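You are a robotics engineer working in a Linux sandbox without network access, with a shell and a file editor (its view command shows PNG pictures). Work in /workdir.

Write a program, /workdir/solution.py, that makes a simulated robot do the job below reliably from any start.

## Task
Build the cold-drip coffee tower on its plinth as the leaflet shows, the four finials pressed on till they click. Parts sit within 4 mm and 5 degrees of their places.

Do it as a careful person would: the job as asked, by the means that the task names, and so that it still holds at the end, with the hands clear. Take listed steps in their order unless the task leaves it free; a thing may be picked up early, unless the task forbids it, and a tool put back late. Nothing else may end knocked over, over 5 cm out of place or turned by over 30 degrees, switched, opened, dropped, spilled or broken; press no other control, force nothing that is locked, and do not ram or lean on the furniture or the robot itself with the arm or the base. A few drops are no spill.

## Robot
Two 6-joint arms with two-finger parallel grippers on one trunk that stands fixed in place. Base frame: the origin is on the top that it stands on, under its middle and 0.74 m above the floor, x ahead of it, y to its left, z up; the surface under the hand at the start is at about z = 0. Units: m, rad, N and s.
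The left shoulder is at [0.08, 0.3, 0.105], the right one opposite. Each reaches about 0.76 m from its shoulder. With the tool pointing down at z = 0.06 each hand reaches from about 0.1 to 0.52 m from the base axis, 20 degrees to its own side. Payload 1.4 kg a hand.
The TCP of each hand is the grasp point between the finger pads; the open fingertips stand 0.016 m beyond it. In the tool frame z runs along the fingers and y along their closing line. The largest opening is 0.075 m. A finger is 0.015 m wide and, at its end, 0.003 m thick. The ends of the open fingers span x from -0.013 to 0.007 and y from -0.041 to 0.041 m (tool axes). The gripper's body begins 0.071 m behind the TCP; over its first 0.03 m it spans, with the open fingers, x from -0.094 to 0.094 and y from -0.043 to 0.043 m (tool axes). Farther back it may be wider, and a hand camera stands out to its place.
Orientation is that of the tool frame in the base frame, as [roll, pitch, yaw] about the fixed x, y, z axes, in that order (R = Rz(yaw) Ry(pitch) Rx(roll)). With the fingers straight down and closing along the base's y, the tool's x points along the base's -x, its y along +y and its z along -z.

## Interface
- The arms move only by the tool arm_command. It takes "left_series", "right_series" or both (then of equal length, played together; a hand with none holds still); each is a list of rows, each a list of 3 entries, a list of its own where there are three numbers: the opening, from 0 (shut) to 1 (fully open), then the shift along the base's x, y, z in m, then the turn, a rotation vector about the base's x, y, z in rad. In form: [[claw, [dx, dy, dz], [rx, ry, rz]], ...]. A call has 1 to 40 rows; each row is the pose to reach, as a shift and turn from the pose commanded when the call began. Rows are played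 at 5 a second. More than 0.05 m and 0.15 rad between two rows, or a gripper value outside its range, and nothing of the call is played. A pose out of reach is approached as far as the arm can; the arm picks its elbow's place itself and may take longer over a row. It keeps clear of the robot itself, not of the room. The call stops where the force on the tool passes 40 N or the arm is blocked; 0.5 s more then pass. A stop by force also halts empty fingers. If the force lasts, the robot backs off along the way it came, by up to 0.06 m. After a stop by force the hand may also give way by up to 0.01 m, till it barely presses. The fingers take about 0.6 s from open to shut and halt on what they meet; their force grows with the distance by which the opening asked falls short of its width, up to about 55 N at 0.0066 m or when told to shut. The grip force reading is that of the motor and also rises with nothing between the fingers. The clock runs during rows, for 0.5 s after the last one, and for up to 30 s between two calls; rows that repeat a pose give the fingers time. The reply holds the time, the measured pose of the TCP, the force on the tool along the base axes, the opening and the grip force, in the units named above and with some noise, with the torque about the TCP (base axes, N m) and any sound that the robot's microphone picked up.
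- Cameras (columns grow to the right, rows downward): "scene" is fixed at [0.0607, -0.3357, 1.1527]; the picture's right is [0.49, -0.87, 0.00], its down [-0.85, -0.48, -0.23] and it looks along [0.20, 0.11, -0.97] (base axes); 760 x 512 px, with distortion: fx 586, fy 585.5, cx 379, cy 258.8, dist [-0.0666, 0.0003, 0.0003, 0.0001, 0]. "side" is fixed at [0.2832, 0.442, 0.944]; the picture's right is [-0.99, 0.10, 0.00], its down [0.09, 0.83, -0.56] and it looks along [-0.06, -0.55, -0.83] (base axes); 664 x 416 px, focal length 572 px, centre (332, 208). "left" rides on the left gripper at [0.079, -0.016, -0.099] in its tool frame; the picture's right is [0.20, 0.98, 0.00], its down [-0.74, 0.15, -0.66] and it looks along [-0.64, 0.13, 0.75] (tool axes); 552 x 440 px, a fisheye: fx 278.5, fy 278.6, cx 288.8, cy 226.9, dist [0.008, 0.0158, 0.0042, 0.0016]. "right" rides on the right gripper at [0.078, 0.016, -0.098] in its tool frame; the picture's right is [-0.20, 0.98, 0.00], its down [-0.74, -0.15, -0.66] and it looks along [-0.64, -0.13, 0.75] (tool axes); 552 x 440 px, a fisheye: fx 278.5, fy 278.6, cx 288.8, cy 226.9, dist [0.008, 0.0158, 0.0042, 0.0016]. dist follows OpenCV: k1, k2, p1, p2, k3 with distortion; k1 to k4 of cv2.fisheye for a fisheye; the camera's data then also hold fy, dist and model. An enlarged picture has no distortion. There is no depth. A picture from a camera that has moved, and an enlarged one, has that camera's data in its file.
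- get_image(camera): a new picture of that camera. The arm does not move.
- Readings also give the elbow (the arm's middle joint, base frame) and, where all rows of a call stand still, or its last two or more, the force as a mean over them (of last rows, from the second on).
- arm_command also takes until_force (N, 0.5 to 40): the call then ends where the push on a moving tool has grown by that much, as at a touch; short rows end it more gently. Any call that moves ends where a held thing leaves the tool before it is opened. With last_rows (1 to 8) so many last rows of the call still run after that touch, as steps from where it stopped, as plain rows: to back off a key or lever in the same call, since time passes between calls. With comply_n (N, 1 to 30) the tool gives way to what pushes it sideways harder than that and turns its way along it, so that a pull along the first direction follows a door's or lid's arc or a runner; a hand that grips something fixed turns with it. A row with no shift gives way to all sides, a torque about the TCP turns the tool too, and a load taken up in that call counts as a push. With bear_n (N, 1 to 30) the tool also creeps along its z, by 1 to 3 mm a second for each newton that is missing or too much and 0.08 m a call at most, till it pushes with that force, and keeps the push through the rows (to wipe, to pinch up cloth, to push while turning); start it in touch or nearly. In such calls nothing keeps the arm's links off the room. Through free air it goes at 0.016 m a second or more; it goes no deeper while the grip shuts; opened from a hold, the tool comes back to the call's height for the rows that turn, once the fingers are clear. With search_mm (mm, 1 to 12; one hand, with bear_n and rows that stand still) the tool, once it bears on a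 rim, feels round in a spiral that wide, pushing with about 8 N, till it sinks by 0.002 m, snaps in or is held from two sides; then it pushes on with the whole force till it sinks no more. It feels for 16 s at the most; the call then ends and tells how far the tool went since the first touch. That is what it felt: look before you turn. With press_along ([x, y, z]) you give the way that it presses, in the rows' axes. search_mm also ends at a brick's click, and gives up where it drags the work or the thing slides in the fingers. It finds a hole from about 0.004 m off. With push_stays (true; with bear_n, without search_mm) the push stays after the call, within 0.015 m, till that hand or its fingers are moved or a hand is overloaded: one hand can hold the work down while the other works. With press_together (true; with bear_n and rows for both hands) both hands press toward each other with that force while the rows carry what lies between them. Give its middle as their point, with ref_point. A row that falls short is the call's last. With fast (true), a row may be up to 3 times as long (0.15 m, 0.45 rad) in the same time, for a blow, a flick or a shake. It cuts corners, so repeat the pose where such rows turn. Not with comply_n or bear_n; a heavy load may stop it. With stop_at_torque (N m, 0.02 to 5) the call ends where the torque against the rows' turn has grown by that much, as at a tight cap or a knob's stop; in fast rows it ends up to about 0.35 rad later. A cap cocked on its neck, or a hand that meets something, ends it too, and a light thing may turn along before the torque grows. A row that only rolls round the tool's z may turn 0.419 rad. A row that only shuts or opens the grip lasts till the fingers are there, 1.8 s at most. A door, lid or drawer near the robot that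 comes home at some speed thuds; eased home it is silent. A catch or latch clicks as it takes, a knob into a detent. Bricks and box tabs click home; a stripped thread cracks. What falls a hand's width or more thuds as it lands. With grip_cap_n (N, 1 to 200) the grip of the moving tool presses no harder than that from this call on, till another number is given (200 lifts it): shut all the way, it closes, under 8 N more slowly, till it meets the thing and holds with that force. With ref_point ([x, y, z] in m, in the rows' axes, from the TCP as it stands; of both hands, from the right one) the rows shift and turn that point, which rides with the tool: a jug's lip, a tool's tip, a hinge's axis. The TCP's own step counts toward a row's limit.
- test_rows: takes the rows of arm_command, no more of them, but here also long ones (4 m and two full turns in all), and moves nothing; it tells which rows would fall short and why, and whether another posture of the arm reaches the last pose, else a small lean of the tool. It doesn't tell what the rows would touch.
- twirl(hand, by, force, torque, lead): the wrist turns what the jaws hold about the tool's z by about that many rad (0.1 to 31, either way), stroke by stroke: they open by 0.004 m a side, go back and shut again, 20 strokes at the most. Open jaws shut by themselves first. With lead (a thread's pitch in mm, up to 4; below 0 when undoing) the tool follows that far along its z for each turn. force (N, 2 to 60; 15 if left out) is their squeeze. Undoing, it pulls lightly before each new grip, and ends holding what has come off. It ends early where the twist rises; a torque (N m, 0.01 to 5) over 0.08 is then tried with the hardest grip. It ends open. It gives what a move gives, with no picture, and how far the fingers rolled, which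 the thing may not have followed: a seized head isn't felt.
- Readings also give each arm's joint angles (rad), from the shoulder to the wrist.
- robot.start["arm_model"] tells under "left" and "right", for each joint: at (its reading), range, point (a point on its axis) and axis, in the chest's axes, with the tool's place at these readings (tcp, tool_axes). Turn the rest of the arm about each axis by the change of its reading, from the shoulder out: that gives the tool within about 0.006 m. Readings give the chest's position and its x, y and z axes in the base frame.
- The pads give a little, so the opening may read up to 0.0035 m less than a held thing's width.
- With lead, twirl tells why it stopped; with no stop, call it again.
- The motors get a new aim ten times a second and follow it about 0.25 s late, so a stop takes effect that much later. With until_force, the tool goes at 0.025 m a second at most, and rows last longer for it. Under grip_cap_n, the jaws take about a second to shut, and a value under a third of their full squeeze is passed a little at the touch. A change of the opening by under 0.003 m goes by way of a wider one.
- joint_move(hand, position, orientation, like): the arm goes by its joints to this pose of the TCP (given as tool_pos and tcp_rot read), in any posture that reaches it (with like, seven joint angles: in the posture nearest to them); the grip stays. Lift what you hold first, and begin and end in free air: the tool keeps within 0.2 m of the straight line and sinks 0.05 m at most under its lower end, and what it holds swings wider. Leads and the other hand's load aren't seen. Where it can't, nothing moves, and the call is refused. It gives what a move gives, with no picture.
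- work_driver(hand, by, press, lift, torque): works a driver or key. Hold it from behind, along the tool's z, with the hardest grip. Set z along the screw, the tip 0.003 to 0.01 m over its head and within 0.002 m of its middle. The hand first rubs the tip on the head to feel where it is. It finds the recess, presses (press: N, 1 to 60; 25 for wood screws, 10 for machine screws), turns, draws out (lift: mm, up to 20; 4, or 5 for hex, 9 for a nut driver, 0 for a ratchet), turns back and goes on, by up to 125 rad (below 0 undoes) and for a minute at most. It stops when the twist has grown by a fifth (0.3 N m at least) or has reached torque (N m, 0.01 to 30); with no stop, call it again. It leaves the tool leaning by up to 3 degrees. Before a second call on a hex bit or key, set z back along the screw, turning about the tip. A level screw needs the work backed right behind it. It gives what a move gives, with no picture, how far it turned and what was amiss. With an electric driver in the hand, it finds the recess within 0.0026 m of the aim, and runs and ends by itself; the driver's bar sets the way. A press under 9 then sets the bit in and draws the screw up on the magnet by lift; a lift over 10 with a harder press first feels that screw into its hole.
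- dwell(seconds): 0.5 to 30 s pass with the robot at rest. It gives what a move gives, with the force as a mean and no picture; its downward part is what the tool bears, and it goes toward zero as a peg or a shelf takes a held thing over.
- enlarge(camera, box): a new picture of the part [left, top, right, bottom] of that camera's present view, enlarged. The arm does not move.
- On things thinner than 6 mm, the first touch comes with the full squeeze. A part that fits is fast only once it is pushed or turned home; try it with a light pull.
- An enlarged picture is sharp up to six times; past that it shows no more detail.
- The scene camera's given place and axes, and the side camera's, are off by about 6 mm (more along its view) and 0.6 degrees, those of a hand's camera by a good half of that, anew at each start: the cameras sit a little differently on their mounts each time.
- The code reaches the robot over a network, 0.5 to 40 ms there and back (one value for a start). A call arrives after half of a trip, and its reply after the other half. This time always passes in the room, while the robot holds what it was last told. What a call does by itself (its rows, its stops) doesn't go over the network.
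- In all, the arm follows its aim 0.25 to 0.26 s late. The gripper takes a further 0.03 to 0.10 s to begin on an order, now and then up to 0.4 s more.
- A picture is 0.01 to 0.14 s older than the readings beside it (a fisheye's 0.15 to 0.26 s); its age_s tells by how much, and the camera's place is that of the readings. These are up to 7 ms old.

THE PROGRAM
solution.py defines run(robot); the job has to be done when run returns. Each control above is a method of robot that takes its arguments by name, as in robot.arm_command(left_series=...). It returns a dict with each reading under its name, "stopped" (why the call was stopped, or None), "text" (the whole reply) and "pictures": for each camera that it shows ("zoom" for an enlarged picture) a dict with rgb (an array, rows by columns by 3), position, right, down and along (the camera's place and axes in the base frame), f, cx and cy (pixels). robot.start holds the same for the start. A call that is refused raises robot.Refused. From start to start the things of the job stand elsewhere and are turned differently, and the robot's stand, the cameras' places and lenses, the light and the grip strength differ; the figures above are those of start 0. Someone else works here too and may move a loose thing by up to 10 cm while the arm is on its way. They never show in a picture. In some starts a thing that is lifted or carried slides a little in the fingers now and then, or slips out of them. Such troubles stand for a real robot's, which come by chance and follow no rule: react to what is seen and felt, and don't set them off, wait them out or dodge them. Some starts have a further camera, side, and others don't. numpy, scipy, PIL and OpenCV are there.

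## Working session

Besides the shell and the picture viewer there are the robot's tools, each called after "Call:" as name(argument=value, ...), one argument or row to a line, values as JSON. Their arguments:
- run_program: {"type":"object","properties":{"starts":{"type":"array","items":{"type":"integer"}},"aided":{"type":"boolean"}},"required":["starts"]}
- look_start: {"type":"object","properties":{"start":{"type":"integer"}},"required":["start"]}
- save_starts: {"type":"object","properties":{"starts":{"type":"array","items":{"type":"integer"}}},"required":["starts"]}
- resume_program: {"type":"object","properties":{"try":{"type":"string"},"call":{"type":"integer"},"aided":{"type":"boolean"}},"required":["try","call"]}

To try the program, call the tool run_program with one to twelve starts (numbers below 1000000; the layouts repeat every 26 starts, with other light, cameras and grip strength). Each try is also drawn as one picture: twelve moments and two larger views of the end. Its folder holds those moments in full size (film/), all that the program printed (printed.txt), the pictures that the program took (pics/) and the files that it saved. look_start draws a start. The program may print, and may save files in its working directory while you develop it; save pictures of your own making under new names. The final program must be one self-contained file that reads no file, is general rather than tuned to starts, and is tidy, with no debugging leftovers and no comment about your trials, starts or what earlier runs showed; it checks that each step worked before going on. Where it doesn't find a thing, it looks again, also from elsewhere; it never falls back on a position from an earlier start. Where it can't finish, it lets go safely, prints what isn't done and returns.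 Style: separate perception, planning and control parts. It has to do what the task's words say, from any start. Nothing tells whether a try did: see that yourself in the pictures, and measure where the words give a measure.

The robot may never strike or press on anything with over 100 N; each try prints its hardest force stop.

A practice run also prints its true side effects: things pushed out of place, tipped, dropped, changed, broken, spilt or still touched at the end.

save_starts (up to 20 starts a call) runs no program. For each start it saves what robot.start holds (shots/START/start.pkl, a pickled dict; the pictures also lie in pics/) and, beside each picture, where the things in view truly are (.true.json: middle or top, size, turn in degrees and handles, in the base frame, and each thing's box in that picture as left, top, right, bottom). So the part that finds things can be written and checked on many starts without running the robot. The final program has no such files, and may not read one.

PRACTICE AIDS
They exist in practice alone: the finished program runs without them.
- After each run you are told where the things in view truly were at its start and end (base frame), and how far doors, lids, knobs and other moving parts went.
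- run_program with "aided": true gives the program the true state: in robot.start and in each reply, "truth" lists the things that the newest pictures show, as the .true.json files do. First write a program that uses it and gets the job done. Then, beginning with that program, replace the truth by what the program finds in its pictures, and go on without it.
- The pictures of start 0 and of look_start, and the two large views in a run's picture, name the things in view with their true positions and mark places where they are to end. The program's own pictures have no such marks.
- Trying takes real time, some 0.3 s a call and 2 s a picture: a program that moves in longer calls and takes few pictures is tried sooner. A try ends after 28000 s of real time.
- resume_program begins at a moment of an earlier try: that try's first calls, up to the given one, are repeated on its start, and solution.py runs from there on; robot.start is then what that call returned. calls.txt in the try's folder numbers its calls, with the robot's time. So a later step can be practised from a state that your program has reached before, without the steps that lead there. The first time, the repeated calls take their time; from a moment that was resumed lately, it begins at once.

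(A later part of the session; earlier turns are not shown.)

```bash
cd /workdir && cat src/50_plan.py src/55_steps.py src/60_arm.py
```

```text
# ---------------------------------------------------------------- planning: free space, grasps and paths

TRUNK = [(np.eye(4), np.array([drum(75, 0, 80), drum(35, 0, 900)]) / 1000)]
BASES = {hand: (shift(*shoulder(hand)[:2], 0), np.array([(14, 84, 24, 0, 0, 60), drum(52, 60, 135)]) / 1000)
         for hand in SIDES}
STAND = TRUNK + list(BASES.values())
GUARD_BALLS = np.array([(x, y, z, 28) for x, z in ((-75, -66), (-11, -55)) for y in (-35, 35)]) / 1000
PARKED_ARM = np.array([drum(55, 50, 200), (70, 0, 55, 0, 200, 270), (130, 0, 60, 0, 270, 580)]) / 1000
TILTS = np.radians([-30, -20, -10, 0, 8, 16, 24, 30, 36, 42, 48, 56, 65, 75, 90])
HOVER = 0.012


def folded(swing):
    """A posture, high above the kit, in which an arm swings freely and its camera looks ahead."""
    return np.array([swing, -0.7, 1.6, 1.47, 0, 0])


class Space:
    """What one arm must keep clear of: the table, itself, barred postures and things (pairs of a pose and blocks)."""

    def __init__(self, hand, things, barred=()):
        self.hand, self.things, self.barred = hand, list(things) + TRUNK, np.reshape(barred, (-1, 6))

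    def gaps(self, joints, on_tool):
        """For each posture, the gap to the things (less an allowance that grows up the arm) and to the arm itself."""
        frames = link_frames(self.hand, joints)
        centres, radii = robot_balls(frames, on_tool)
        far = np.linalg.norm(centres - apply_each(frames[:, 6], (0, 0, 0.014))[:, None], axis=2)
        above_table = np.where(far < 0.045, centres[..., 2] + 0.01, centres[..., 2])
        outer = np.minimum(block_distances(centres, self.things), above_table) - radii - np.minimum(0.05 * far, 0.008)
        guarded = np.r_[on_tool, GUARD_BALLS]
        centres = robot_balls(frames, guarded)[0][:, :len(guarded)]
        upper_arm = (centres - frames[:, 1, None, :3, 3]) @ frames[:, 1, :3, :3]
        upper_arm[..., 2] -= np.clip(upper_arm[..., 2], 0, LINKS[2, 2])
        own = np.minimum(np.linalg.norm(upper_arm, axis=2) - 0.04, block_distances(centres, [BASES[self.hand]]))
        return outer.min(axis=1), (own - guarded[:, 3]).min(axis=1)

    def clearance(self, joints, on_tool):
        return np.minimum(*self.gaps(joints, on_tool))

    def bars(self, joints):
        return np.any(np.abs(joints[:, None] - self.barred).max(axis=2) < 0.15, axis=1)


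def load_balls(kind, in_tool):
    """Balls that roughly fill a held part, in the tool's frame."""
    balls = []
    for half_x, half_y, corner, _, bottom, top in kind.blocks:
        radius = min(corner, max((top - bottom) / 2, 0.004), 0.012)
        spots = corner * circle(10) * (1 - radius / corner) if corner > radius else np.zeros((1, 3))
        if half_x:
            spots = np.array(list(itertools.product(np.linspace(-1, 1, 9) * (half_x + corner - radius),
                                                    np.linspace(-1, 1, 3) * (half_y + corner - radius), [0])))
        levels = np.linspace(bottom + radius, max(top - radius, bottom + radius), int((top - bottom) / 0.016) + 1)
        balls += [np.r_[apply(in_tool, spot + level * UP), radius] for spot in spots for level in levels]
    return np.array(balls)


@dataclass
class Grasp:
    """The tool's pose in a part's frame, the part's width between the pads, and the opening to come and go with."""
    pose: np.ndarray
    width: float
    opening: float
    merit: float


def grasps_of(kind):
    """Each way to hold a part, at each tilt of the hand about the line that the fingers close on."""
    holds = [(np.eye(4), kind.grip[1], 0.018, 1.0)]
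    if kind is SHELF:
        for side in (-1, 1):
            off_middle, by_hole_and_side = shift(0.03 * side, 0, 0), shift(-0.002, 0.0213 * side, 0)
            by_hole_and_end = frame(rot_z(np.pi / 2), (0.0395 * side, -0.002, 0))
            holds += [(off_middle, kind.grip[1], 0.018, 0.7), (by_hole_and_end, 0.053, 0.012, 0.6),
                      (by_hole_and_side, 0.0153, 0.011, 0.55)]
    for (place, width, spare, merit), tilt in itertools.product(holds, TILTS):
        height = kind.grip[0] + 0.006 * np.cos(tilt) + max(0.007 * np.sin(tilt), -0.005 * np.sin(tilt))
        pose = place @ frame(rot_y(np.pi - tilt), height * UP) @ shift(0, 0, -0.010)
        yield Grasp(pose, width, min(width + spare, WIDEST), merit / (1 + 0.4 * abs(tilt - 0.15)))


def likenesses(kind):
    """The turns about its own axis that leave a part looking the same."""
    count = 36 if kind.round else 2
    return np.array([spin(2 * np.pi * k / count) for k in range(count)])


def hover_height(kind):
    """How far the hand rises from its grasp till the fingertips are clear of the part."""
    return kind.height - kind.grip[0] + HOVER


def best_stance(space, kind, pose, grasp, rise):
    """Of the like poses of a part, the one at which the grasp is easiest, with a score that is positive if it works."""
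    poses = pose @ likenesses(kind)
    lifts = np.array([shift(0, 0, z) for z in np.linspace(0, max(rise, hover_height(kind)), 4)])
    joints = joints_for(space.hand, lifts[:, None] @ poses @ grasp.pose)
    margin = np.minimum(joint_margin(joints), np.nan_to_num(joints[..., 2]) - 0.4).min(axis=0)
    score = np.minimum(margin / 0.2, 1) * ~(space.bars(joints[0]) | space.bars(joints[-1]))
    usable = np.flatnonzero(score > 0)
    if len(usable):
        gaps = space.gaps(joints[:, usable].reshape(-1, 6), hand_balls(space.hand, grasp.opening))
        outer, own = (gap.reshape(4, -1).min(axis=0) for gap in gaps)
        twist = np.abs(joints[0, usable, 4]) + 0.5 * np.abs(joints[0, usable, 5])
        stretch = np.maximum(1.2 - joints[0, usable, 2], 0)
        score[usable] = np.min([score[usable], (outer + 0.002) / 0.014, (own + 0.012) / 0.042], axis=0)
        score[usable] /= 1 + 0.15 * twist + 0.4 * stretch
    return score.max(), poses[score.argmax()]


@dataclass
class Hold:
    """A hand, its grasp, the like pose of the part that the grasp refers to, and how far the hand rises from there."""
    score: float
    space: Space
    grasp: Grasp
    pose: np.ndarray
    rise: float


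def holds_at(kind, pose, rise, options):
    """Those of the options, pairs of a space and a grasp, that work on a part at this pose."""
    stances = [(best_stance(space, kind, pose, grasp, rise), space, grasp) for space, grasp in options]
    return [Hold(score, space, grasp, like, rise) for (score, like), space, grasp in stances if score > 0.15]


@dataclass
class Transfer:
    """One grasp where it takes a part and where it leaves it: at its seat, or else on the table to be taken anew."""
    score: float
    source: Hold
    target: Hold
    direct: bool = True


def best_transfer(kind, holds, pose, rise=2 * HOVER):
    """The transfer by that one of some holds which does best at a second pose too, or None."""
    best = None
    for hold in sorted(holds, key=lambda h: -h.score * h.grasp.merit):
        if not best or 1.2 * hold.score * hold.grasp.merit > best.score:
            for other in holds_at(kind, pose, rise, [(hold.space, hold.grasp)]):
                low, high = sorted((hold.score, other.score))
                best = better(best, Transfer(low * (1 + 0.2 * high) * hold.grasp.merit, hold, other))
    return best


def better(a, b):
    return b if b and (not a or b.score > a.score) else a


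def plan_transfer(spaces, kind, source, target, rise, spots):
    """The best way to take a part to a target, directly or by way of one of some spots, or None."""
    options = list(itertools.product(spaces, grasps_of(kind)))
    firsts = holds_at(kind, source, 2 * HOVER, options)
    best = best_transfer(kind, firsts, target, rise)
    lasts = holds_at(kind, target, rise, options) if firsts and spots else []
    for spot in spots:
        onward = best_transfer(kind, lasts, spot)
        if onward and (not best or 0.4 * onward.score > best.score) and (there := best_transfer(kind, firsts, spot)):
            best = better(best, replace(there, score=0.4 * min(there.score, onward.score), direct=False))
    return best


def postures_between(hand, a, b, pace):
    """Postures on the straight line from a to b (without a), at most pace apart at the tool."""
    poses = tool_pose(hand, np.linspace(a, b, 6))
    steps = np.array([step_between(*pair) for pair in itertools.pairwise(poses)])
    length = 5 * max(np.linalg.norm(steps[:, :3], axis=1).max(), np.linalg.norm(steps[:, 3:], axis=1).max() / 3)
    return np.linspace(a, b, int(max(length, np.abs(b - a).max() / 4) / pace) + 2)[1:]


def way_stations(hand, joints):
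    """Postures higher up than a given one, from just above it to the folded arm."""
    pose = tool_pose(hand, joints)
    inward = unit((shoulder(hand) - pose[:3, 3]) * [1, 1, 0])
    lifts = np.array([frame(pos=rise * (UP + back * inward))
                      for rise in (0.03, 0.06, 0.1, 0.15, 0.21, 0.28) for back in (-0.4, 0, 0.4, 1.0, 2.5)])
    above = joints_for(hand, lifts @ pose)
    above = above[np.all(np.isfinite(above), axis=1) & (np.abs(above[:, 0] - joints[0]) < 0.5)]
    high = [folded(joints[0]) + [0, lean, bend, 0, *wrist]
            for lean, bend in ((0, 0), (0.25, -0.5), (0, 0.35)) for wrist in (joints[4:], (0, 0))]
    return np.clip(np.r_[above, high], LOWER + 0.06, UPPER - 0.06)


def plan_path(space, start, goal, on_tool, allowed):
    """Corner postures of a short path that keeps high and clear of everything and is allowed, or None."""
    ends = tool_pose(space.hand, np.array([start, goal]))[:, :3, 3]
    end_gaps = space.clearance(np.array([start, goal]), on_tool)

    def penalty(postures):
        points = tool_pose(space.hand, postures)[:, None, :3, 3]
        wanted = np.minimum(end_gaps, 0.008) - 0.003 + 0.12 * np.linalg.norm(points - ends, axis=2)
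        lack = np.minimum(wanted.min(axis=1), 0.025) - space.clearance(postures, on_tool)
        heights = ends[:, 2] + 0.6 * np.linalg.norm((points - ends)[..., :2], axis=2)
        low = np.minimum(heights.min(axis=1), 0.15) - points[:, 0, 2]
        return np.where(lack < 0.008, 60 * np.maximum(lack, 0) + 3 * np.maximum(low, 0), np.inf)

    stations = np.r_[way_stations(space.hand, start), way_stations(space.hand, goal)]
    nodes = np.r_[[start, goal], stations[np.isfinite(penalty(stations))]]
    points = tool_pose(space.hand, nodes)[:, :3, 3]
    costs = 0.05 + np.linalg.norm(points - points[:, None], axis=2) + 0.12 * np.abs(nodes - nodes[:, None]).max(axis=2)
    checked, refusals = set(), 0
    for _ in range(800):
        before, route = dijkstra(costs, indices=0, return_predecessors=True)[1], [1]
        while route[0] > 0:
            route.insert(0, before[route[0]])
        if route[0] < 0 or refusals > 12:
            return None
        legs = list(itertools.pairwise(route))
        if checked.issuperset(legs):
            if allowed(nodes[route[1:]]):
                return nodes[route[1:]]
            refusals += 1
            for leg in legs:
                costs[leg] += 0.5
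        for a, b in set(legs) - checked:
            costs[a, b] += penalty(postures_between(space.hand, nodes[a], nodes[b], 0.012)).max()
            checked.add((a, b))
    return None
# ---------------------------------------------------------------- planning: the leaflet's steps

@dataclass(eq=False)
class Step:
    """A part and its seat, which lies at (mm) from the mean of its supports.

    The part meets its fit depth mm before it is home, and is clear of the tower rise mm above home. guides are the
    earlier steps whose parts the cameras go by; play is the miss (mm) that is good enough to try the fit.
    """
    kind: Kind
    supports: list
    at: tuple
    depth: float
    rise: float
    play: float
    guides: list
    body: Body = None

    def __post_init__(self):
        self.at, self.depth, self.rise, self.play = (np.divide(x, 1000) for x in (self.at, self.depth, self.rise, self.play))

    def seat(self):
        """The upright pose at which the part is home, by the latest estimates."""
        spots = np.array([apply(support.body.pose, self.at) for support in self.supports])
        (xx, xy), (yx, yy) = np.array(PINS).T @ spots[:, :2] if len(spots) > 1 else np.eye(2)
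        return frame(rot_z(np.arctan2(xy - yx, xx + yy)), spots.mean(axis=0))


def leaflet_steps():
    plinth = Step(PLINTH, [], (0, 0, 0), 0, 0, 0, [])
    carafe = Step(CARAFE, [plinth], (0, 0, 20), 6, 11, 1.0, [plinth])
    legs = [Step(LEG, [plinth], (x, y, 20), 11, 11, 0.7, [plinth]) for x, y in PINS]
    lower = Step(SHELF, legs, (0, 0, 84), 21, 21, 0.7, [plinth, *legs])
    cylinder = Step(CYLINDER, [lower], (0, 0, -6), 16, 27, 0.6, [lower])
    drip = Step(FILTER, [cylinder], (0, 0, 20), 46, 46, 1.0, [lower, cylinder])
    posts = [Step(POST, [leg], (0, 0, 94), 11, 11, 0.7, [lower, leg]) for leg in legs]
    upper = Step(SHELF, posts, (0, 0, 78), 20, 20, 0.7, [lower, *posts])
    finials = [Step(FINIAL, [post], (0, 0, 88), 10, 10, 0.6, [upper, post]) for post in posts]
    flask = Step(FLASK, [upper], (0, 0, -6), 16, 24, 0.6, [upper])
    needle = Step(NEEDLE, [flask], (0, 0, 6), 13.5, 63, 0.7, [upper, flask])
    lid = Step(LID, [needle], (0, 0, 60), 34, 34, 0.7, [flask, needle])
    return [plinth, carafe, *legs, lower, cylinder, drip, *posts, upper, *finials, flask, needle, lid]


def free_spots(kind, bare, things):
    """Upright poses on the bare table, with room for a part and the fingers round it."""
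    room = cv2.distanceTransform(bare.astype(np.uint8), cv2.DIST_L2, 5)[::15, ::15] * TopView.CELL
    points = TopView.GRID[::15, ::15][room > kind.radius + 0.015]
    points = np.c_[points, np.full(len(points), 0.01)]
    reach = np.linalg.norm(points[:, None, :2] - [shoulder(hand)[:2] for hand in SIDES], axis=2).min(axis=1)
    gaps = block_distances(points, things + STAND) - kind.radius
    points = points[(points[:, 0] > 0.08) & (reach > 0.17) & (reach < 0.45) & (gaps > 0.03)]
    yaws = [0] if kind.round else np.arange(4) * np.pi / 4
    return [frame(rot_z(yaw), point * [1, 1, 0]) for point in points for yaw in yaws]


def vantage_points(space, point, count):
    """Postures, far apart and well clear of everything, from which the hand's camera sees a point."""
    poses = np.array([frame(rot_z(yaw) @ rot_y(np.pi - tilt), point) @ shift(0.02, 0, -distance)
                      for yaw in np.arange(0, 2 * np.pi, np.pi / 8) for tilt in (0.1, 0.35, 0.6, 0.85)
                      for distance in (0.13, 0.17, 0.22)])
    joints = joints_for(space.hand, poses)
    joints = joints[(joint_margin(joints) > 0.1) & (joints[:, 2] > 0.6) & (np.abs(joints[:, 5]) < 1.5)]
    if len(joints):
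        joints = joints[space.clearance(joints, hand_balls(space.hand, WIDEST)) > 0.027]
    chosen = list(joints[np.argsort(np.abs(joints[:, 4:]).sum(axis=1))[:1]])
    while 0 < len(chosen) < min(count, len(joints)):
        chosen.append(joints[np.linalg.norm((joints[:, None] - chosen) * [2, 2, 2, 1, 1, 0.5], axis=2).min(axis=1).argmax()])
    return chosen[:1] + sorted(chosen[1:], key=lambda posture: posture[5])
# ---------------------------------------------------------------- control: moving one arm

class Mishap(Exception):
    """Something went wrong that a fresh look and another try may put right."""


class Arm:
    """Drives one arm through postures, aiming ahead of each soft joint by as much as friction and load hold it back."""
    STIFFNESS = np.array([80.0, 80, 80, 10, 10, 10])
    FRICTION = np.array([0.004, 0.005, 0.004, 0.009, 0.009, 0.008])
    FRICTION_BY_LOAD = np.array([0, 0.0012, 0.0013, 0.004, 0, 0])
    SCATTER = np.array([0.002, 0.003, 0.003, 0.003, 0.0025, 0.003])

    def __init__(self, robot, camera):
        self.robot, self.camera, self.hand = robot, camera, camera.name
        self.reply, self.aim, self.aim_known = robot.start, told_pose(robot.start, self.hand), False
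        self.other = None
        self.opening, self.weight, self.clicked = WIDEST, 0.0, False

    @property
    def joints(self):
        return self.camera.joints

    @property
    def width(self):
        return self.reply[self.hand + "_grip_width"]

    def friction(self, posture):
        return self.FRICTION + self.FRICTION_BY_LOAD * np.abs(gravity_torques(link_frames(self.hand, posture)))

    def slopes(self, point):
        """The step of a point, given in the tool's frame, for a unit turn of each joint."""
        frames = link_frames(self.hand, self.joints)
        return joint_slopes(frames, apply(frames[6], point))

    def _series(self, poses, opening):
        """Rows for these poses, whose turns run on smoothly past half a turn."""
        steps = np.array([step_between(self.aim, pose) for pose in poses])
        for before, step in itertools.pairwise(steps):
            other_way = step[3:] - 2 * np.pi * unit(step[3:])
            step[3:] = min(step[3:], other_way, key=lambda option: np.linalg.norm(option - before[3:]))
        return {self.hand + "_series": [[float(opening / WIDEST), s[:3].tolist(), s[3:].tolist()] for s in steps]}

    def _take_in(self, reply, aim):
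        """Keeps a reply's readings, and raises a mishap if the call did not get to its aim."""
        self.reply, self.aim = reply, aim
        self.clicked |= any(sound in str(reply.get("heard")) for sound in ("snap", "click"))
        self.camera.track(joints_for(self.hand, told_pose(reply, self.hand)), self.width)
        if reply.get("heard"): note('  heard', reply['heard'])
        if reply["stopped"] or any("out of reach" in key for key in reply):
            for arm in (self, self.other):
                arm.aim, arm.aim_known = told_pose(reply, arm.hand), False
            raise Mishap(reply["stopped"] or "the arm fell short of its aim")

    def command(self, postures, **options):
        """Plays aims for the joints, one to a row."""
        frames = link_frames(self.hand, postures[-1])
        aims = postures + self.weight * joint_slopes(frames, frames[6, :3, 3])[2] / self.STIFFNESS
        poses = tool_pose(self.hand, np.clip(aims, LOWER + 0.005, UPPER - 0.005))
        while len(poses):
            turns = np.cumsum([np.linalg.norm(step_between(*pair)[3:]) for pair in itertools.pairwise(poses[:40])])
            rows, poses = np.split(poses, [1 + np.count_nonzero(turns < 2.4)])
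            try:
                reply = self.robot.arm_command(**self._series(rows, self.opening), **options)
            except self.robot.Refused as refusal:
                raise Mishap(str(refusal)) from refusal
            self._take_in(reply, rows[-1])

    def restate_aim(self):
        """In free air, gives the arm its present pose as an absolute aim, for later rows to count from."""
        pose = tool_pose(self.hand, self.joints)
        try:
            reply = self.robot.joint_move(hand=self.hand, position=pose[:3, 3].tolist(),
                                          orientation=Rotation.from_matrix(pose[:3, :3]).as_euler("xyz").tolist(),
                                          like=list(self.reply[self.hand + "_joint angles"]))
        except self.robot.Refused:
            return
        self._take_in(reply, pose)
        self.aim_known = True

    def can_follow(self, corners, opening=None):
        """Whether the robot's own checks let the arm pass through these postures."""
        if not np.all(np.isfinite(corners)) or joint_margin(np.array(corners)).min() < 0:
            return False
        lines = [np.linspace(a, b, min(int(np.abs(b - a).max() / 0.15), 9) + 2)[1:]
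                 for a, b in itertools.pairwise([self.joints, *corners])]
        poses = tool_pose(self.hand, np.concatenate(lines)[-40:])
        try:
            reply = self.robot.test_rows(**self._series(poses, self.opening if opening is None else opening))
        except self.robot.Refused:
            return True
        if "fall short" in reply["text"]: note('  test', reply["text"][:200])
        return "fall short" not in reply["text"]

    def follow(self, corners, pace):
        """Goes through the corner postures on straight lines, by about pace a row."""
        aims, last = [], self.joints
        for corner in corners:
            if np.abs(corner - last).max() > 1e-6:
                line = postures_between(self.hand, last, corner, pace)
                ahead = self.friction(corner) * np.clip((corner - last) / 0.004, -1, 1)
                eased = [(2 * last + line[0]) / 3, *line[:-1], (2 * corner + np.r_[[last], line][-2]) / 3, corner]
                aims += [posture + ahead for posture in eased]
                last = corner
        if aims:
            self.command(np.array(aims + aims[-1:]))

    def glide(self, pose, pace=0.006):
        """Takes the tool on a straight line to a true pose."""
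        start = self.camera.tool()
        step = step_between(start, pose)
        count = int(max(np.linalg.norm(step[:3]), np.linalg.norm(step[3:]) / 4) / pace) + 2
        line = np.array([self.camera.readings_for(moved(start, step * (k + 1) / count)) for k in range(count)])
        if not np.all(np.isfinite(line)):
            raise Mishap("a pose is out of reach")
        speeds = np.diff(np.r_[[self.joints], line], axis=0) * count
        aims = line + self.friction(line[-1]) * np.clip(speeds / 0.004, -1, 1)
        self.command(np.r_[aims, aims[-1:]])

    def trim(self, step, point, weights, bias):
        """A small step of a point on the hand, by those joints whose scatter spoils it least.

        bias is added to the joints' aims. Returns the bias for a further step, or None if no joint can help.
        """
        slopes, options = weights @ self.slopes(point), []
        for used in itertools.product((0, 1), repeat=6):
            part = slopes * used
            change = np.linalg.solve(part.T @ part + 1e-4 * np.eye(6), part.T @ (weights @ step))
            options.append((np.sum((weights @ step - part @ change) ** 2) + np.sum((part * self.SCATTER) ** 2)
                            + 1e-4 * change @ change + 1e-9 * sum(used), change))
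        change = min(options, key=lambda option: option[0])[1]
        if not change.any():
            return None
        lift = self.slopes(point)[2]
        way = np.where((np.abs(change) < 0.008) & (np.abs(lift) > 0.1), -np.sign(lift), np.sign(change)) * (change != 0)
        goal, friction = self.joints + change, self.friction(self.joints)
        start = goal - way * np.maximum(change * way, 0.014)
        back = start - way * friction * (np.abs(start - self.joints) > 1e-6)
        ramp = np.linspace(start, goal, 4)[[1, 2, 3, 3, 3]] + 1.1 * way * friction
        self.command(np.r_[[back, back], ramp, [goal]] + bias)
        short = goal - self.joints
        return np.clip(bias + short - np.clip(short, -0.004, 0.004), -0.02, 0.02)

    def sinking_rates(self, point):
        """Joint rates that lower a point on the hand, by as few joints as keep its way near plumb."""
        slopes = self.slopes(point)[:3]
        for used in ([1], [2], [1, 2]):
            rates = np.zeros(6)
            rates[used] = np.linalg.lstsq(slopes[:, used], -UP, rcond=None)[0]
            way = slopes @ rates
            if np.hypot(*way[:2]) < -0.3 * way[2]:
                break
        return rates / -way[2]

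    def advance(self, change, rows):
        """Turns some joints by a little, while friction keeps the others where they are."""
        line = np.linspace(self.joints, self.joints + change, rows + 1) + self.friction(self.joints) * np.sign(change)
        self.command(np.r_[line[1:], line[-1:]])

    def push(self, posture, point, force, before=0.0):
        """Bears down through a point on the hand that is held up, without leaving the posture."""
        give = -self.slopes(point)[2] / self.STIFFNESS
        self.command(posture + np.outer(np.linspace(before, force, 7)[[1, 2, 3, 4, 5, 6, 6]], give))

    def relax(self):
        """Takes the push out of the joints."""
        self.command(np.array([self.joints] * 2))

    def set_opening(self, opening, rows, **options):
        self.opening = float(np.clip(opening, 0, WIDEST))
        self.command(np.array([self.joints] * rows), **options)
```

```bash
cd /workdir && cat src/70_hand.py src/80_job.py
```

```text
# ---------------------------------------------------------------- control: what one hand can do

class Hand:
    """An arm with its camera: it travels, picks parts up and seats them, or parks and watches its mate do so."""
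    GAP, BITE = 0.003, 0.008
    PECKS = np.array([(0, 0), (0, 0), (0, 0), (1.8, 0), (-1.8, 0), (0, 1.5), (0, -1.5), (3.6, 0), (-3.6, 0)]) / 1000
    RUN_UP = np.array([0, 0, 0.015, 0.02, 0, 0])

    def __init__(self, world, finder, name):
        self.world, self.finder, self.name, self.camera = world, finder, name, world.hands[name]
        self.arm, self.mate, self.grasp, self.barred = Arm(world.robot, self.camera), None, None, []
        self.calibrated, self.parking = False, folded(1.7 * SIDES[name])

    @property
    def load(self):
        return next((body for body in self.world.bodies if body.holder is self.camera), None)

    @property
    def in_tool(self):
        return self.camera.mount @ self.load.pose

    @property
    def parked(self):
        return np.abs(self.parking - self.arm.joints).max() < 0.05

    @property
    def onlookers(self):
        return [self.mate.camera, *self.world.fixed[::-1]]

    def space(self, *skipped):
        base = BASES[self.mate.name]
        mate = [base, (base[0] @ spin(self.mate.parking[0]), PARKED_ARM)]
        return Space(self.name, self.world.obstacles(*skipped) + mate, self.barred)

    def _go(self, posture):
        balls = hand_balls(self.name, max(self.camera.opening, self.arm.opening))
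        if self.load:
            balls = np.r_[balls, load_balls(self.load.kind, self.in_tool)]
        path = plan_path(self.space(), self.arm.joints, posture, balls, self.arm.can_follow)
        if path is None:
            self.barred.append(posture)
            raise Mishap("there is no free path")
        self.arm.follow(path, 0.025 if self.load else 0.035)

    def travel(self, posture):
        if not np.all(np.isfinite(posture)):
            raise Mishap("a pose is out of reach")
        if not self.arm.aim_known:
            self._go(folded(self.arm.joints[0]))
            self.arm.restate_aim()
        if np.abs(posture - self.arm.joints).max() > 0.02:
            self._go(posture)

    def rise(self, height):
        self.arm.glide(shift(0, 0, height) @ self.camera.tool(), 0.004 if self.load else 0.006)

    def park(self, plinth):
        """Gets out of the way, and finds how the camera then stands to the plinth."""
        if not self.parked:
            self.arm.opening = WIDEST
            self.travel(self.parking)
            self.camera.loosen(3.0, scale=4.0)
            for _ in range(2):
                self.world.look(self.camera, plinth)

    def calibrate(self, bodies):
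        """Learns the arm's errors from its fingertips and from looks at the first thing that it can get near."""
        self.world.measure_fingers(self.camera)
        for body in bodies:
            postures = vantage_points(self.space(), apply(body.pose, body.kind.height / 2 * UP), 5)
            for posture in postures:
                if self.arm.can_follow([posture]):
                    self.travel(posture)
                    self.world.look(self.camera, body)
            if len(postures) > 2:
                break
        self.world.measure_fingers(self.camera)
        self.calibrated = True

    def admits(self, hold):
        """Whether the robot's own checks let the hand come down to a hold. If not, its posture is barred."""
        tool = hold.pose @ hold.grasp.pose
        above, goal = (self.camera.readings_for(shift(0, 0, z) @ tool) for z in (hold.rise, -0.003))
        corners = [folded(self.arm.joints[0]), folded(goal[0]), above, goal, goal + self.RUN_UP]
        if self.arm.can_follow(corners, hold.grasp.opening):
            return True
        self.barred.append(joints_for(self.name, tool))
        note('  barred', self.name, goal.round(2))
        return False

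    def settle(self, pose, point, play, weights, tries):
        """Brings the tool to a pose, till the weighted miss at a point (in the tool's frame) is within play."""
        bias = np.zeros(6)
        for attempt in range(tries + 1):
            now = self.camera.tool()
            step = np.r_[apply(pose, point) - apply(now, point), rotvec(pose[:3, :3] @ now[:3, :3].T)]
            note('   settle %.1f' % (1000 * np.linalg.norm(weights @ step)), (step * 1000).round(1))
            good = np.linalg.norm(weights @ step) < play * (1 + 0.08 * attempt)
            if good or attempt == tries or (bias := self.arm.trim(step, point, weights, bias)) is None:
                return

    def sight(self, body, slide):
        """Measures a loose part that may have been nudged or moved."""
        world, twist = self.world, 8 * (not body.kind.round)
        if body.peg is None:
            world.doubt(body, on_table(slide, twist * slide))
        elif slide > 0.001 and not world.look(self.camera, rack := world.of_kind(RACK)[0]):
            if world.in_sight(self.camera, rack) and not world.look(self.camera, rack):
                self.finder.lose(rack)
                raise Mishap("the rack is not where it was")
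        for upset in (0.005, 0.012) if body.peg is None else (0.002, 0.004):
            if world.look(self.camera, body, upset=on_table(upset, twist * upset)):
                return
        self.finder.lose(body)
        raise Mishap(f"the {body.kind.name} is not where it was")

    def pick(self, body, hold):
        kind, world, arm, self.grasp = body.kind, self.world, self.arm, hold.grasp
        likeness, hover = inverse(body.pose) @ hold.pose, hover_height(kind)

        def above(height):
            rot = aligning(hold.pose[:3, 2], body.pose[:3, 2]) @ hold.pose[:3, :3]
            return frame(rot if kind.round else (body.pose @ likeness)[:3, :3],
                         body.pose[:3, 3] + height * UP) @ self.grasp.pose

        arm.opening, arm.clicked = self.grasp.opening, False
        self.travel(self.camera.readings_for(above(hover + 0.006)))
        self.sight(body, 0.003)
        arm.glide(above(hover - 0.005))
        self.sight(body, 0.0005)
        arm.glide(above(0.002))
        world.look(self.camera, body)
        arm.relax()
        self.settle(above(0), (0, 0, 0.01), 0.0015, np.diag([1, 1, 0.5, 0.03, 0.03, 0.005 if kind.round else 0.03]), 4)
        arm.set_opening(0, 6, grip_cap_n=kind.squeeze)
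        note('  grip', kind.name, arm.width, arm.reply[self.name + '_finger_force'])
        if not self.grips():
            raise Mishap(f"the fingers missed the {kind.name}")
        world.take(body, self.camera)
        self.check_load([0.0005, 0.002, 0.0003], [0.02, 0.008, 0.03])
        arm.weight = kind.weight
        self.rise(2 * HOVER)
        self.check_load([0.0005, 0.0002, 0.0005], [0.004, 0.02, 0.004])

    def grips(self):
        return bool(self.arm.opening == 0 and -0.005 < self.arm.width - self.grasp.width < 0.003)

    def _slip(self, slides, twists):
        """Covariance of the held part's pose for slides along the tool's axes and twists about the pads."""
        axes = self.camera.mount[:3, :3].T
        lever = carried(self.load.pose[:3, 3] - apply(inverse(self.camera.mount), (0, 0, 0.005)))
        return lever @ block_diag(axes, axes) @ variances(slides, twists) @ block_diag(axes, axes).T @ lever.T

    def check_load(self, slides, twists):
        """Measures the held part, which has settled in the fingers by about this much, or may have slid further."""
        self.world.doubt(self.load, self._slip(slides, twists))
        for slide in (0.003, 0.008) * self.grips():
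            upset = self._slip([slide, 0.0007, slide], [0.015, 35 * slide, 0.015])
            if self.world.look(self.camera, self.load, upset=upset):
                return
        raise Mishap(f"the {self.load.kind.name} is not seen in the fingers")

    def carry_above(self, seat, rise):
        """Takes the held part to above a pose. Returns the turn about its own axis with which it will stand there."""
        kind, grasp = self.load.kind, replace(self.grasp, pose=inverse(self.in_tool))
        for _ in range(8):
            score, pose = best_stance(self.space(), kind, seat, grasp, rise)
            if score > 0 and self.admits(Hold(score, None, grasp, pose, rise)):
                self.travel(self.camera.readings_for(shift(0, 0, rise) @ pose @ grasp.pose))
                self.check_load([0.0002] * 3, [0.002, 0.005, 0.002])
                return inverse(seat) @ pose
        raise Mishap(f"the {kind.name} sits in the fingers so that it cannot be put there")

    def align(self, step, by_own_camera=True):
        """Measures the held part and its seat together. The hand's own camera is weak in depth; a second one helps."""
        guides, ray = [guide.body for guide in step.guides], unit(self.load.pose[:3, 3])
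        for group in (guides[:1], guides[1:]) * by_own_camera:
            self.world.look(self.camera, *group)
        depth = block_diag(np.outer(ray, ray) * 0.003 ** 2, np.zeros((3, 3)))
        seen = self.world.compare(self.onlookers, self.load, guides, depth)
        note('  second view', seen)

    def height_over(self, step):
        """How far the highest point of the held part's foot is above its seat."""
        foot = np.c_[PINS, [0] * 4] / 1000 if self.load.kind is SHELF else np.zeros((1, 3))
        return apply(self.camera.tool() @ self.in_tool, foot)[:, 2].max() - step.seat()[2, 3]

    def enter(self, step, pose):
        """Lowers the held part into the mouth of its fit, which it meets with the tool at this pose."""
        arm, point = self.arm, self.in_tool[:3, 3]
        rates = arm.sinking_rates(point)
        weights = np.diag([1, 1, 0.4, 0.03, 0.03, 0.005 if step.kind.round else 0.055])
        weights[:2, 2] = arm.slopes(point)[:2] @ rates
        arm.relax()
        self.settle(self.camera.tool(self.camera.readings_for(pose) - self.GAP * rates), point, step.play, weights, 8)
        gap = apply(self.camera.tool(), point)[2] - apply(pose, point)[2]
        note_truth('  before', self, step)
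        arm.advance(rates * (gap + self.BITE), 8)
        note('  entered %.1f' % (1000 * (self.height_over(step) - step.depth)), (step_between(self.camera.tool() @ self.in_tool, pose @ self.in_tool) * 1000).round(1))
        return self.height_over(step) < max(step.depth - 0.55 * self.BITE, 0.0035)

    def sink(self, step, above):
        """Lowers the held part down its fit, stage by stage while it follows. Returns whether it is seen to be home."""
        height = self.height_over(step)
        for level in np.linspace(height, -0.002, int(max(height, 0) / 0.012) + 2)[1:]:
            self.arm.glide(above(level), 0.003)
            note('  down', (step_between(self.camera.tool() @ self.in_tool, above(0) @ self.in_tool) * 1000).round(1), self.arm.reply[self.name + '_force'])
            if self.height_over(step) > level + 0.007:
                return False
        if step.kind is FINIAL:
            self.press_home()
        if not self.arm.clicked:
            self.arm.relax()
            self.camera.loosen(0.8)
            self.check_load([0.0003] * 3, [0.004, 0.01, 0.004])
            self.world.look(self.camera, step.guides[0].body)
            self.align(step, by_own_camera=False)
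        note('  home? %.1f' % (1000 * self.height_over(step)), self.arm.clicked)
        return self.height_over(step) < (0.0015 if step.kind is FINIAL else 0.0035)

    def press_home(self):
        """Presses the held part down, harder and harder, till it clicks."""
        arm, point, force = self.arm, self.in_tool[:3, 3], 0
        arm.relax()
        posture = arm.joints
        while not arm.clicked and force < 18:
            arm.push(posture, point, force + 6, force)
            force += 6
        if force:
            arm.push(posture, point, 0, force)

    def place(self, step):
        """Sets the held part on its seat. After a miss it measures again, and then tries spots round the seat."""
        likeness = self.carry_above(step.seat(), step.rise + HOVER)
        ahead = unit((self.world.placing(self.load)[0] - self.camera.locate()[0])[:3, 3] * [1, 1, 0])
        aside = np.zeros(3)

        def above(height):
            return frame(pos=aside + height * UP) @ step.seat() @ likeness @ inverse(self.in_tool)

        if step.rise > step.depth + HOVER:
            self.align(step)
            self.arm.glide(above(step.rise + self.GAP), 0.004)
        else:
            self.world.look(self.camera, step.guides[0].body)
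        for attempt, (along, across) in enumerate(self.PECKS):
            aside = along * ahead + across * np.cross(UP, ahead)
            self.arm.glide(above(step.depth + self.GAP + 0.001), 0.004)
            self.check_load([0.0003] * 3, [0.003, 0.01, 0.003])
            self.align(step)
            self.arm.clicked = False
            if self.enter(step, above(step.depth)) and self.sink(step, above) or self.fastened():
                return
            for guide in step.supports:
                self.world.doubt(guide.body, standing(0.0004) * (guide.kind is not PLINTH))
        self.arm.glide(above(step.rise + HOVER), 0.004)
        raise Mishap(f"the {step.kind.name} does not go in")

    def fastened(self):
        return self.arm.clicked and self.load.kind is FINIAL

    def put_down(self, spot):
        """Lets go of the held part at a spot on the table, or just above it."""
        body, likeness = self.load, self.carry_above(spot, 2 * HOVER)
        for height, pace in ((0.004, 0.004), (-0.003, 0.002)):
            self.arm.glide(shift(0, 0, height) @ spot @ likeness @ inverse(self.in_tool), pace)
        self.let_go()
        body.pose = frame(aligning(body.pose[:3, 2], UP) @ body.pose[:3, :3], body.pose[:3, 3] * [1, 1, 0])
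        self.world.doubt(body, on_table(0.002, 0.03 * (not body.kind.round)))

    def let_go(self):
        body, arm = self.load, self.arm
        arm.weight = 0.0
        arm.relax()
        self.world.leave(body)
        arm.set_opening(min(self.grasp.width + 0.012, self.grasp.opening), 4)
        self.rise(hover_height(body.kind))

    def recover(self):
        """After a mishap, gets clear of whatever the hand is near, and writes off a part that it no longer holds."""
        if self.load and self.fastened():
            return
        self.arm.set_opening(self.arm.opening, 4)
        self.arm.aim_known = False
        if self.load and not self.grips():
            note('  LOST', self.load.kind.name, self.arm.width, self.camera.tool()[:3, 3].round(3))
            self.finder.lose(self.load)
            self.arm.weight = 0.0
        if not self.load and self.arm.opening == 0:
            self.arm.set_opening(self.grasp.opening, 4)
        if self.space().clearance(self.arm.joints[None], hand_balls(self.name, self.arm.opening))[0] < 0.02 or self.load:
            self.rise(0.04)
# ---------------------------------------------------------------- the job

class Stuck(Exception):
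    """The job cannot go on."""


class Builder:
    """Works through the leaflet, and puts right what goes wrong on the way."""
    STANCES = np.array([(1.7, -0.35, 1.35, 1.45), (0, -0.35, 1.35, 1.45), (2.4, 0.3, 0.5, 1.45), (0.9, -0.35, 1.35, 1.45)])
    ATTEMPTS = 8

    def __init__(self, robot):
        self.world = World(robot)
        self.finder = Finder(self.world)
        self.hands = {name: Hand(self.world, self.finder, name) for name in SIDES}
        for hand, mate in itertools.permutations(self.hands.values()):
            hand.mate, hand.arm.other = mate, mate.arm
        self.steps = leaflet_steps()

    @property
    def plinth(self):
        return self.steps[0].body

    def survey(self, least_stances=1):
        """Looks for whatever is missing, with the arms in one stance after another."""
        for least_quality in (0.72, 0.62):
            for count, stance in enumerate(self.STANCES):
                if count >= least_stances and not self.finder.missing():
                    return
                for hand in self.hands.values():
                    with suppress(Mishap):
                        hand.travel(np.r_[stance * [SIDES[hand.name], 1, 1, 1], 0, 0])
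                self.finder.scan(self.world.fixed[0], least_quality)
                note('survey', stance[0], {k.name: n for k, n in self.finder.missing().items()})
            least_stances = 0

    def begin(self):
        """Finds the kit, and where each hand is to park: facing the plinth or, if that is near, turned outward."""
        for hand in self.hands.values():
            hand.arm.follow([folded(0)], 0.035)
            hand.arm.restate_aim()
        self.survey(2)
        if not self.world.of_kind(PLINTH):
            raise Stuck("the plinth was not found")
        self.steps[0].body = self.world.of_kind(PLINTH)[0]
        for hand in self.hands.values():
            x, y, _ = self.plinth.pose[:3, 3] - shoulder(hand.name)
            hand.parking = folded(np.arctan2(y, x) + 1.3 * SIDES[hand.name] * (np.hypot(x, y) < 0.28))

    def loose(self, kind):
        return [body for body in self.world.of_kind(kind) if not body.seated]

    def spots_for(self, body):
        return free_spots(body.kind, self.finder.bare, self.world.obstacles(body))

    def choose(self, step):
        """The part to take for a step, and the transfer to make with it."""
        loose = self.loose(step.kind)
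        if not loose:
            raise Stuck(f"no {step.kind.name} was found")
        for indirect in (False, True):
            options = []
            for body in loose:
                spots = self.spots_for(body) if indirect and step.kind is not NEEDLE else []
                spaces = [hand.space(body) for hand in self.hands.values()]
                if transfer := plan_transfer(spaces, step.kind, body.pose, step.seat(), step.rise + HOVER, spots):
                    options.append((transfer.score * (0.85 if self.hands[transfer.source.space.hand].parked else 1),
                                    body, transfer))
            best = max(options, key=lambda option: option[0], default=None)
            if best and (indirect or best[0] > 0.2):
                return best[1:]
        raise Stuck(f"there is no way to take a {step.kind.name} to its seat")

    def fetch(self, step):
        """Picks up a part for a step. Returns the hand that holds it, or None if it had to be put down on the way."""
        self.finder.take_stock(self.world.fixed[0])
        if self.finder.stale or not self.loose(step.kind):
            self.survey()
        for _ in range(30):
            body, transfer = self.choose(step)
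            hand = self.hands[transfer.source.space.hand]
            hand.mate.park(self.plinth)
            if not hand.calibrated:
                hand.calibrate([self.plinth, *self.world.of_kind(RACK), body])
            if hand.admits(transfer.source) and hand.admits(transfer.target):
                break
        else:
            raise Stuck(f"the arms cannot get to the {step.kind.name}")
        note('STEP', step.kind.name, hand.name, round(transfer.score, 2), round(np.degrees(np.pi - lean_of(transfer.source.grasp.pose))), transfer.source.grasp.width, transfer.direct or transfer.target.pose[:2, 3])
        hand.pick(body, transfer.source)
        if transfer.direct:
            return hand
        hand.put_down(transfer.target.pose)
        return None

    def holder(self):
        return next((hand for hand in self.hands.values() if hand.load), None)

    def mount(self, step):
        hand = self.holder() or self.fetch(step)
        if hand:
            body = hand.load
            if not hand.fastened():
                hand.place(step)
            fastened = hand.fastened()
            hand.let_go()
            self.verify(hand, step, body, fastened)

    def verify(self, hand, step, body, fastened):
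        """Checks that the part that was let go of stands on its seat."""
        world, guides, twist = self.world, [guide.body for guide in step.guides], 0.02 * (not step.kind.round)
        world.doubt(body, variances([0.0012] * 3, [0.02, 0.02, twist]))
        for guide in step.supports:
            world.doubt(guide.body, standing(0.0004) * (guide.kind is not PLINTH))
        world.look(hand.camera, guides[0])
        upset = variances([0.003] * 3, [0.05, 0.05, 2 * twist])
        seen = [bool(world.look(hand.camera, body, upset=upset)), world.compare(hand.onlookers, body, guides)]
        seat = step.seat()
        miss = body.pose[:3, 3] - seat[:3, 3]
        note('  placed', seen, (miss * 1000).round(1), round(np.degrees(lean_of(body.pose)), 1))
        if not fastened and not any(seen):
            self.finder.lose(body)
            raise Mishap(f"the {step.kind.name} is not seen on its seat")
        if not fastened and (np.hypot(*miss[:2]) > 0.0045 or miss[2] > 0.003 or lean_of(body.pose) > 0.085):
            raise Mishap(f"the {step.kind.name} is not home")
        pose = frame(rot_z(yaw_of(body.pose)), seat[:3, 3])
        world.rest_on(body, step.supports[0].body, pose, standing(step.play) + variances([0] * 5, twist / 2))
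        world.look(hand.camera, body)
        body.seated, step.body = True, body

    def set_aside(self, hand):
        """Puts the held part down where it stands safely: the needle in its cup, the others on the table."""
        body = hand.load
        if body.kind is NEEDLE:
            rack = Step(RACK, [], (0, 0, 0), 0, 0, 0, [], self.world.of_kind(RACK)[0])
            hand.place(Step(NEEDLE, [rack], ON_RACK[-1][1][:3, 3] * 1000, 13, 13, 0.7, [rack]))
            hand.let_go()
            body.peg = ON_RACK[-1][1]
            return self.world.rest_on(body, rack.body, rack.body.pose @ body.peg, standing(0.001))
        option = [(hand.space(), replace(hand.grasp, pose=inverse(hand.in_tool)))]
        for height in (0, 0.006, 0.015):
            spots = [shift(0, 0, height) @ spot for spot in self.spots_for(body)]
            if holds := [hold for spot in spots for hold in holds_at(body.kind, spot, 2 * HOVER, option)]:
                return hand.put_down(max(holds, key=lambda hold: hold.score).pose)
        raise Mishap(f"there is no room to put the {body.kind.name} down")

    def recover(self, regrasp):
        for hand in self.hands.values():
            with suppress(Mishap):
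                hand.recover()
        if regrasp and (hand := self.holder()) and not hand.fastened():
            with suppress(Mishap):
                self.set_aside(hand)

    def build(self):
        for step in self.steps[1:]:
            note_state(self)
            for hand in self.hands.values():
                hand.barred = []
            for attempt in range(self.ATTEMPTS):
                try:
                    if not step.body:
                        self.mount(step)
                except Mishap as mishap:
                    note('MISHAP', mishap)
                    self.recover(regrasp=attempt % 2 == 1)
            if not step.body:
                raise Stuck(f"the {step.kind.name} could not be seated")

    def finish(self):
        """Leaves the hands empty and clear."""
        for _ in range(3):
            if self.holder():
                self.recover(regrasp=True)
        for hand in self.hands.values():
            with suppress(Mishap):
                hand.travel(folded(1.7 * SIDES[hand.name]))
```

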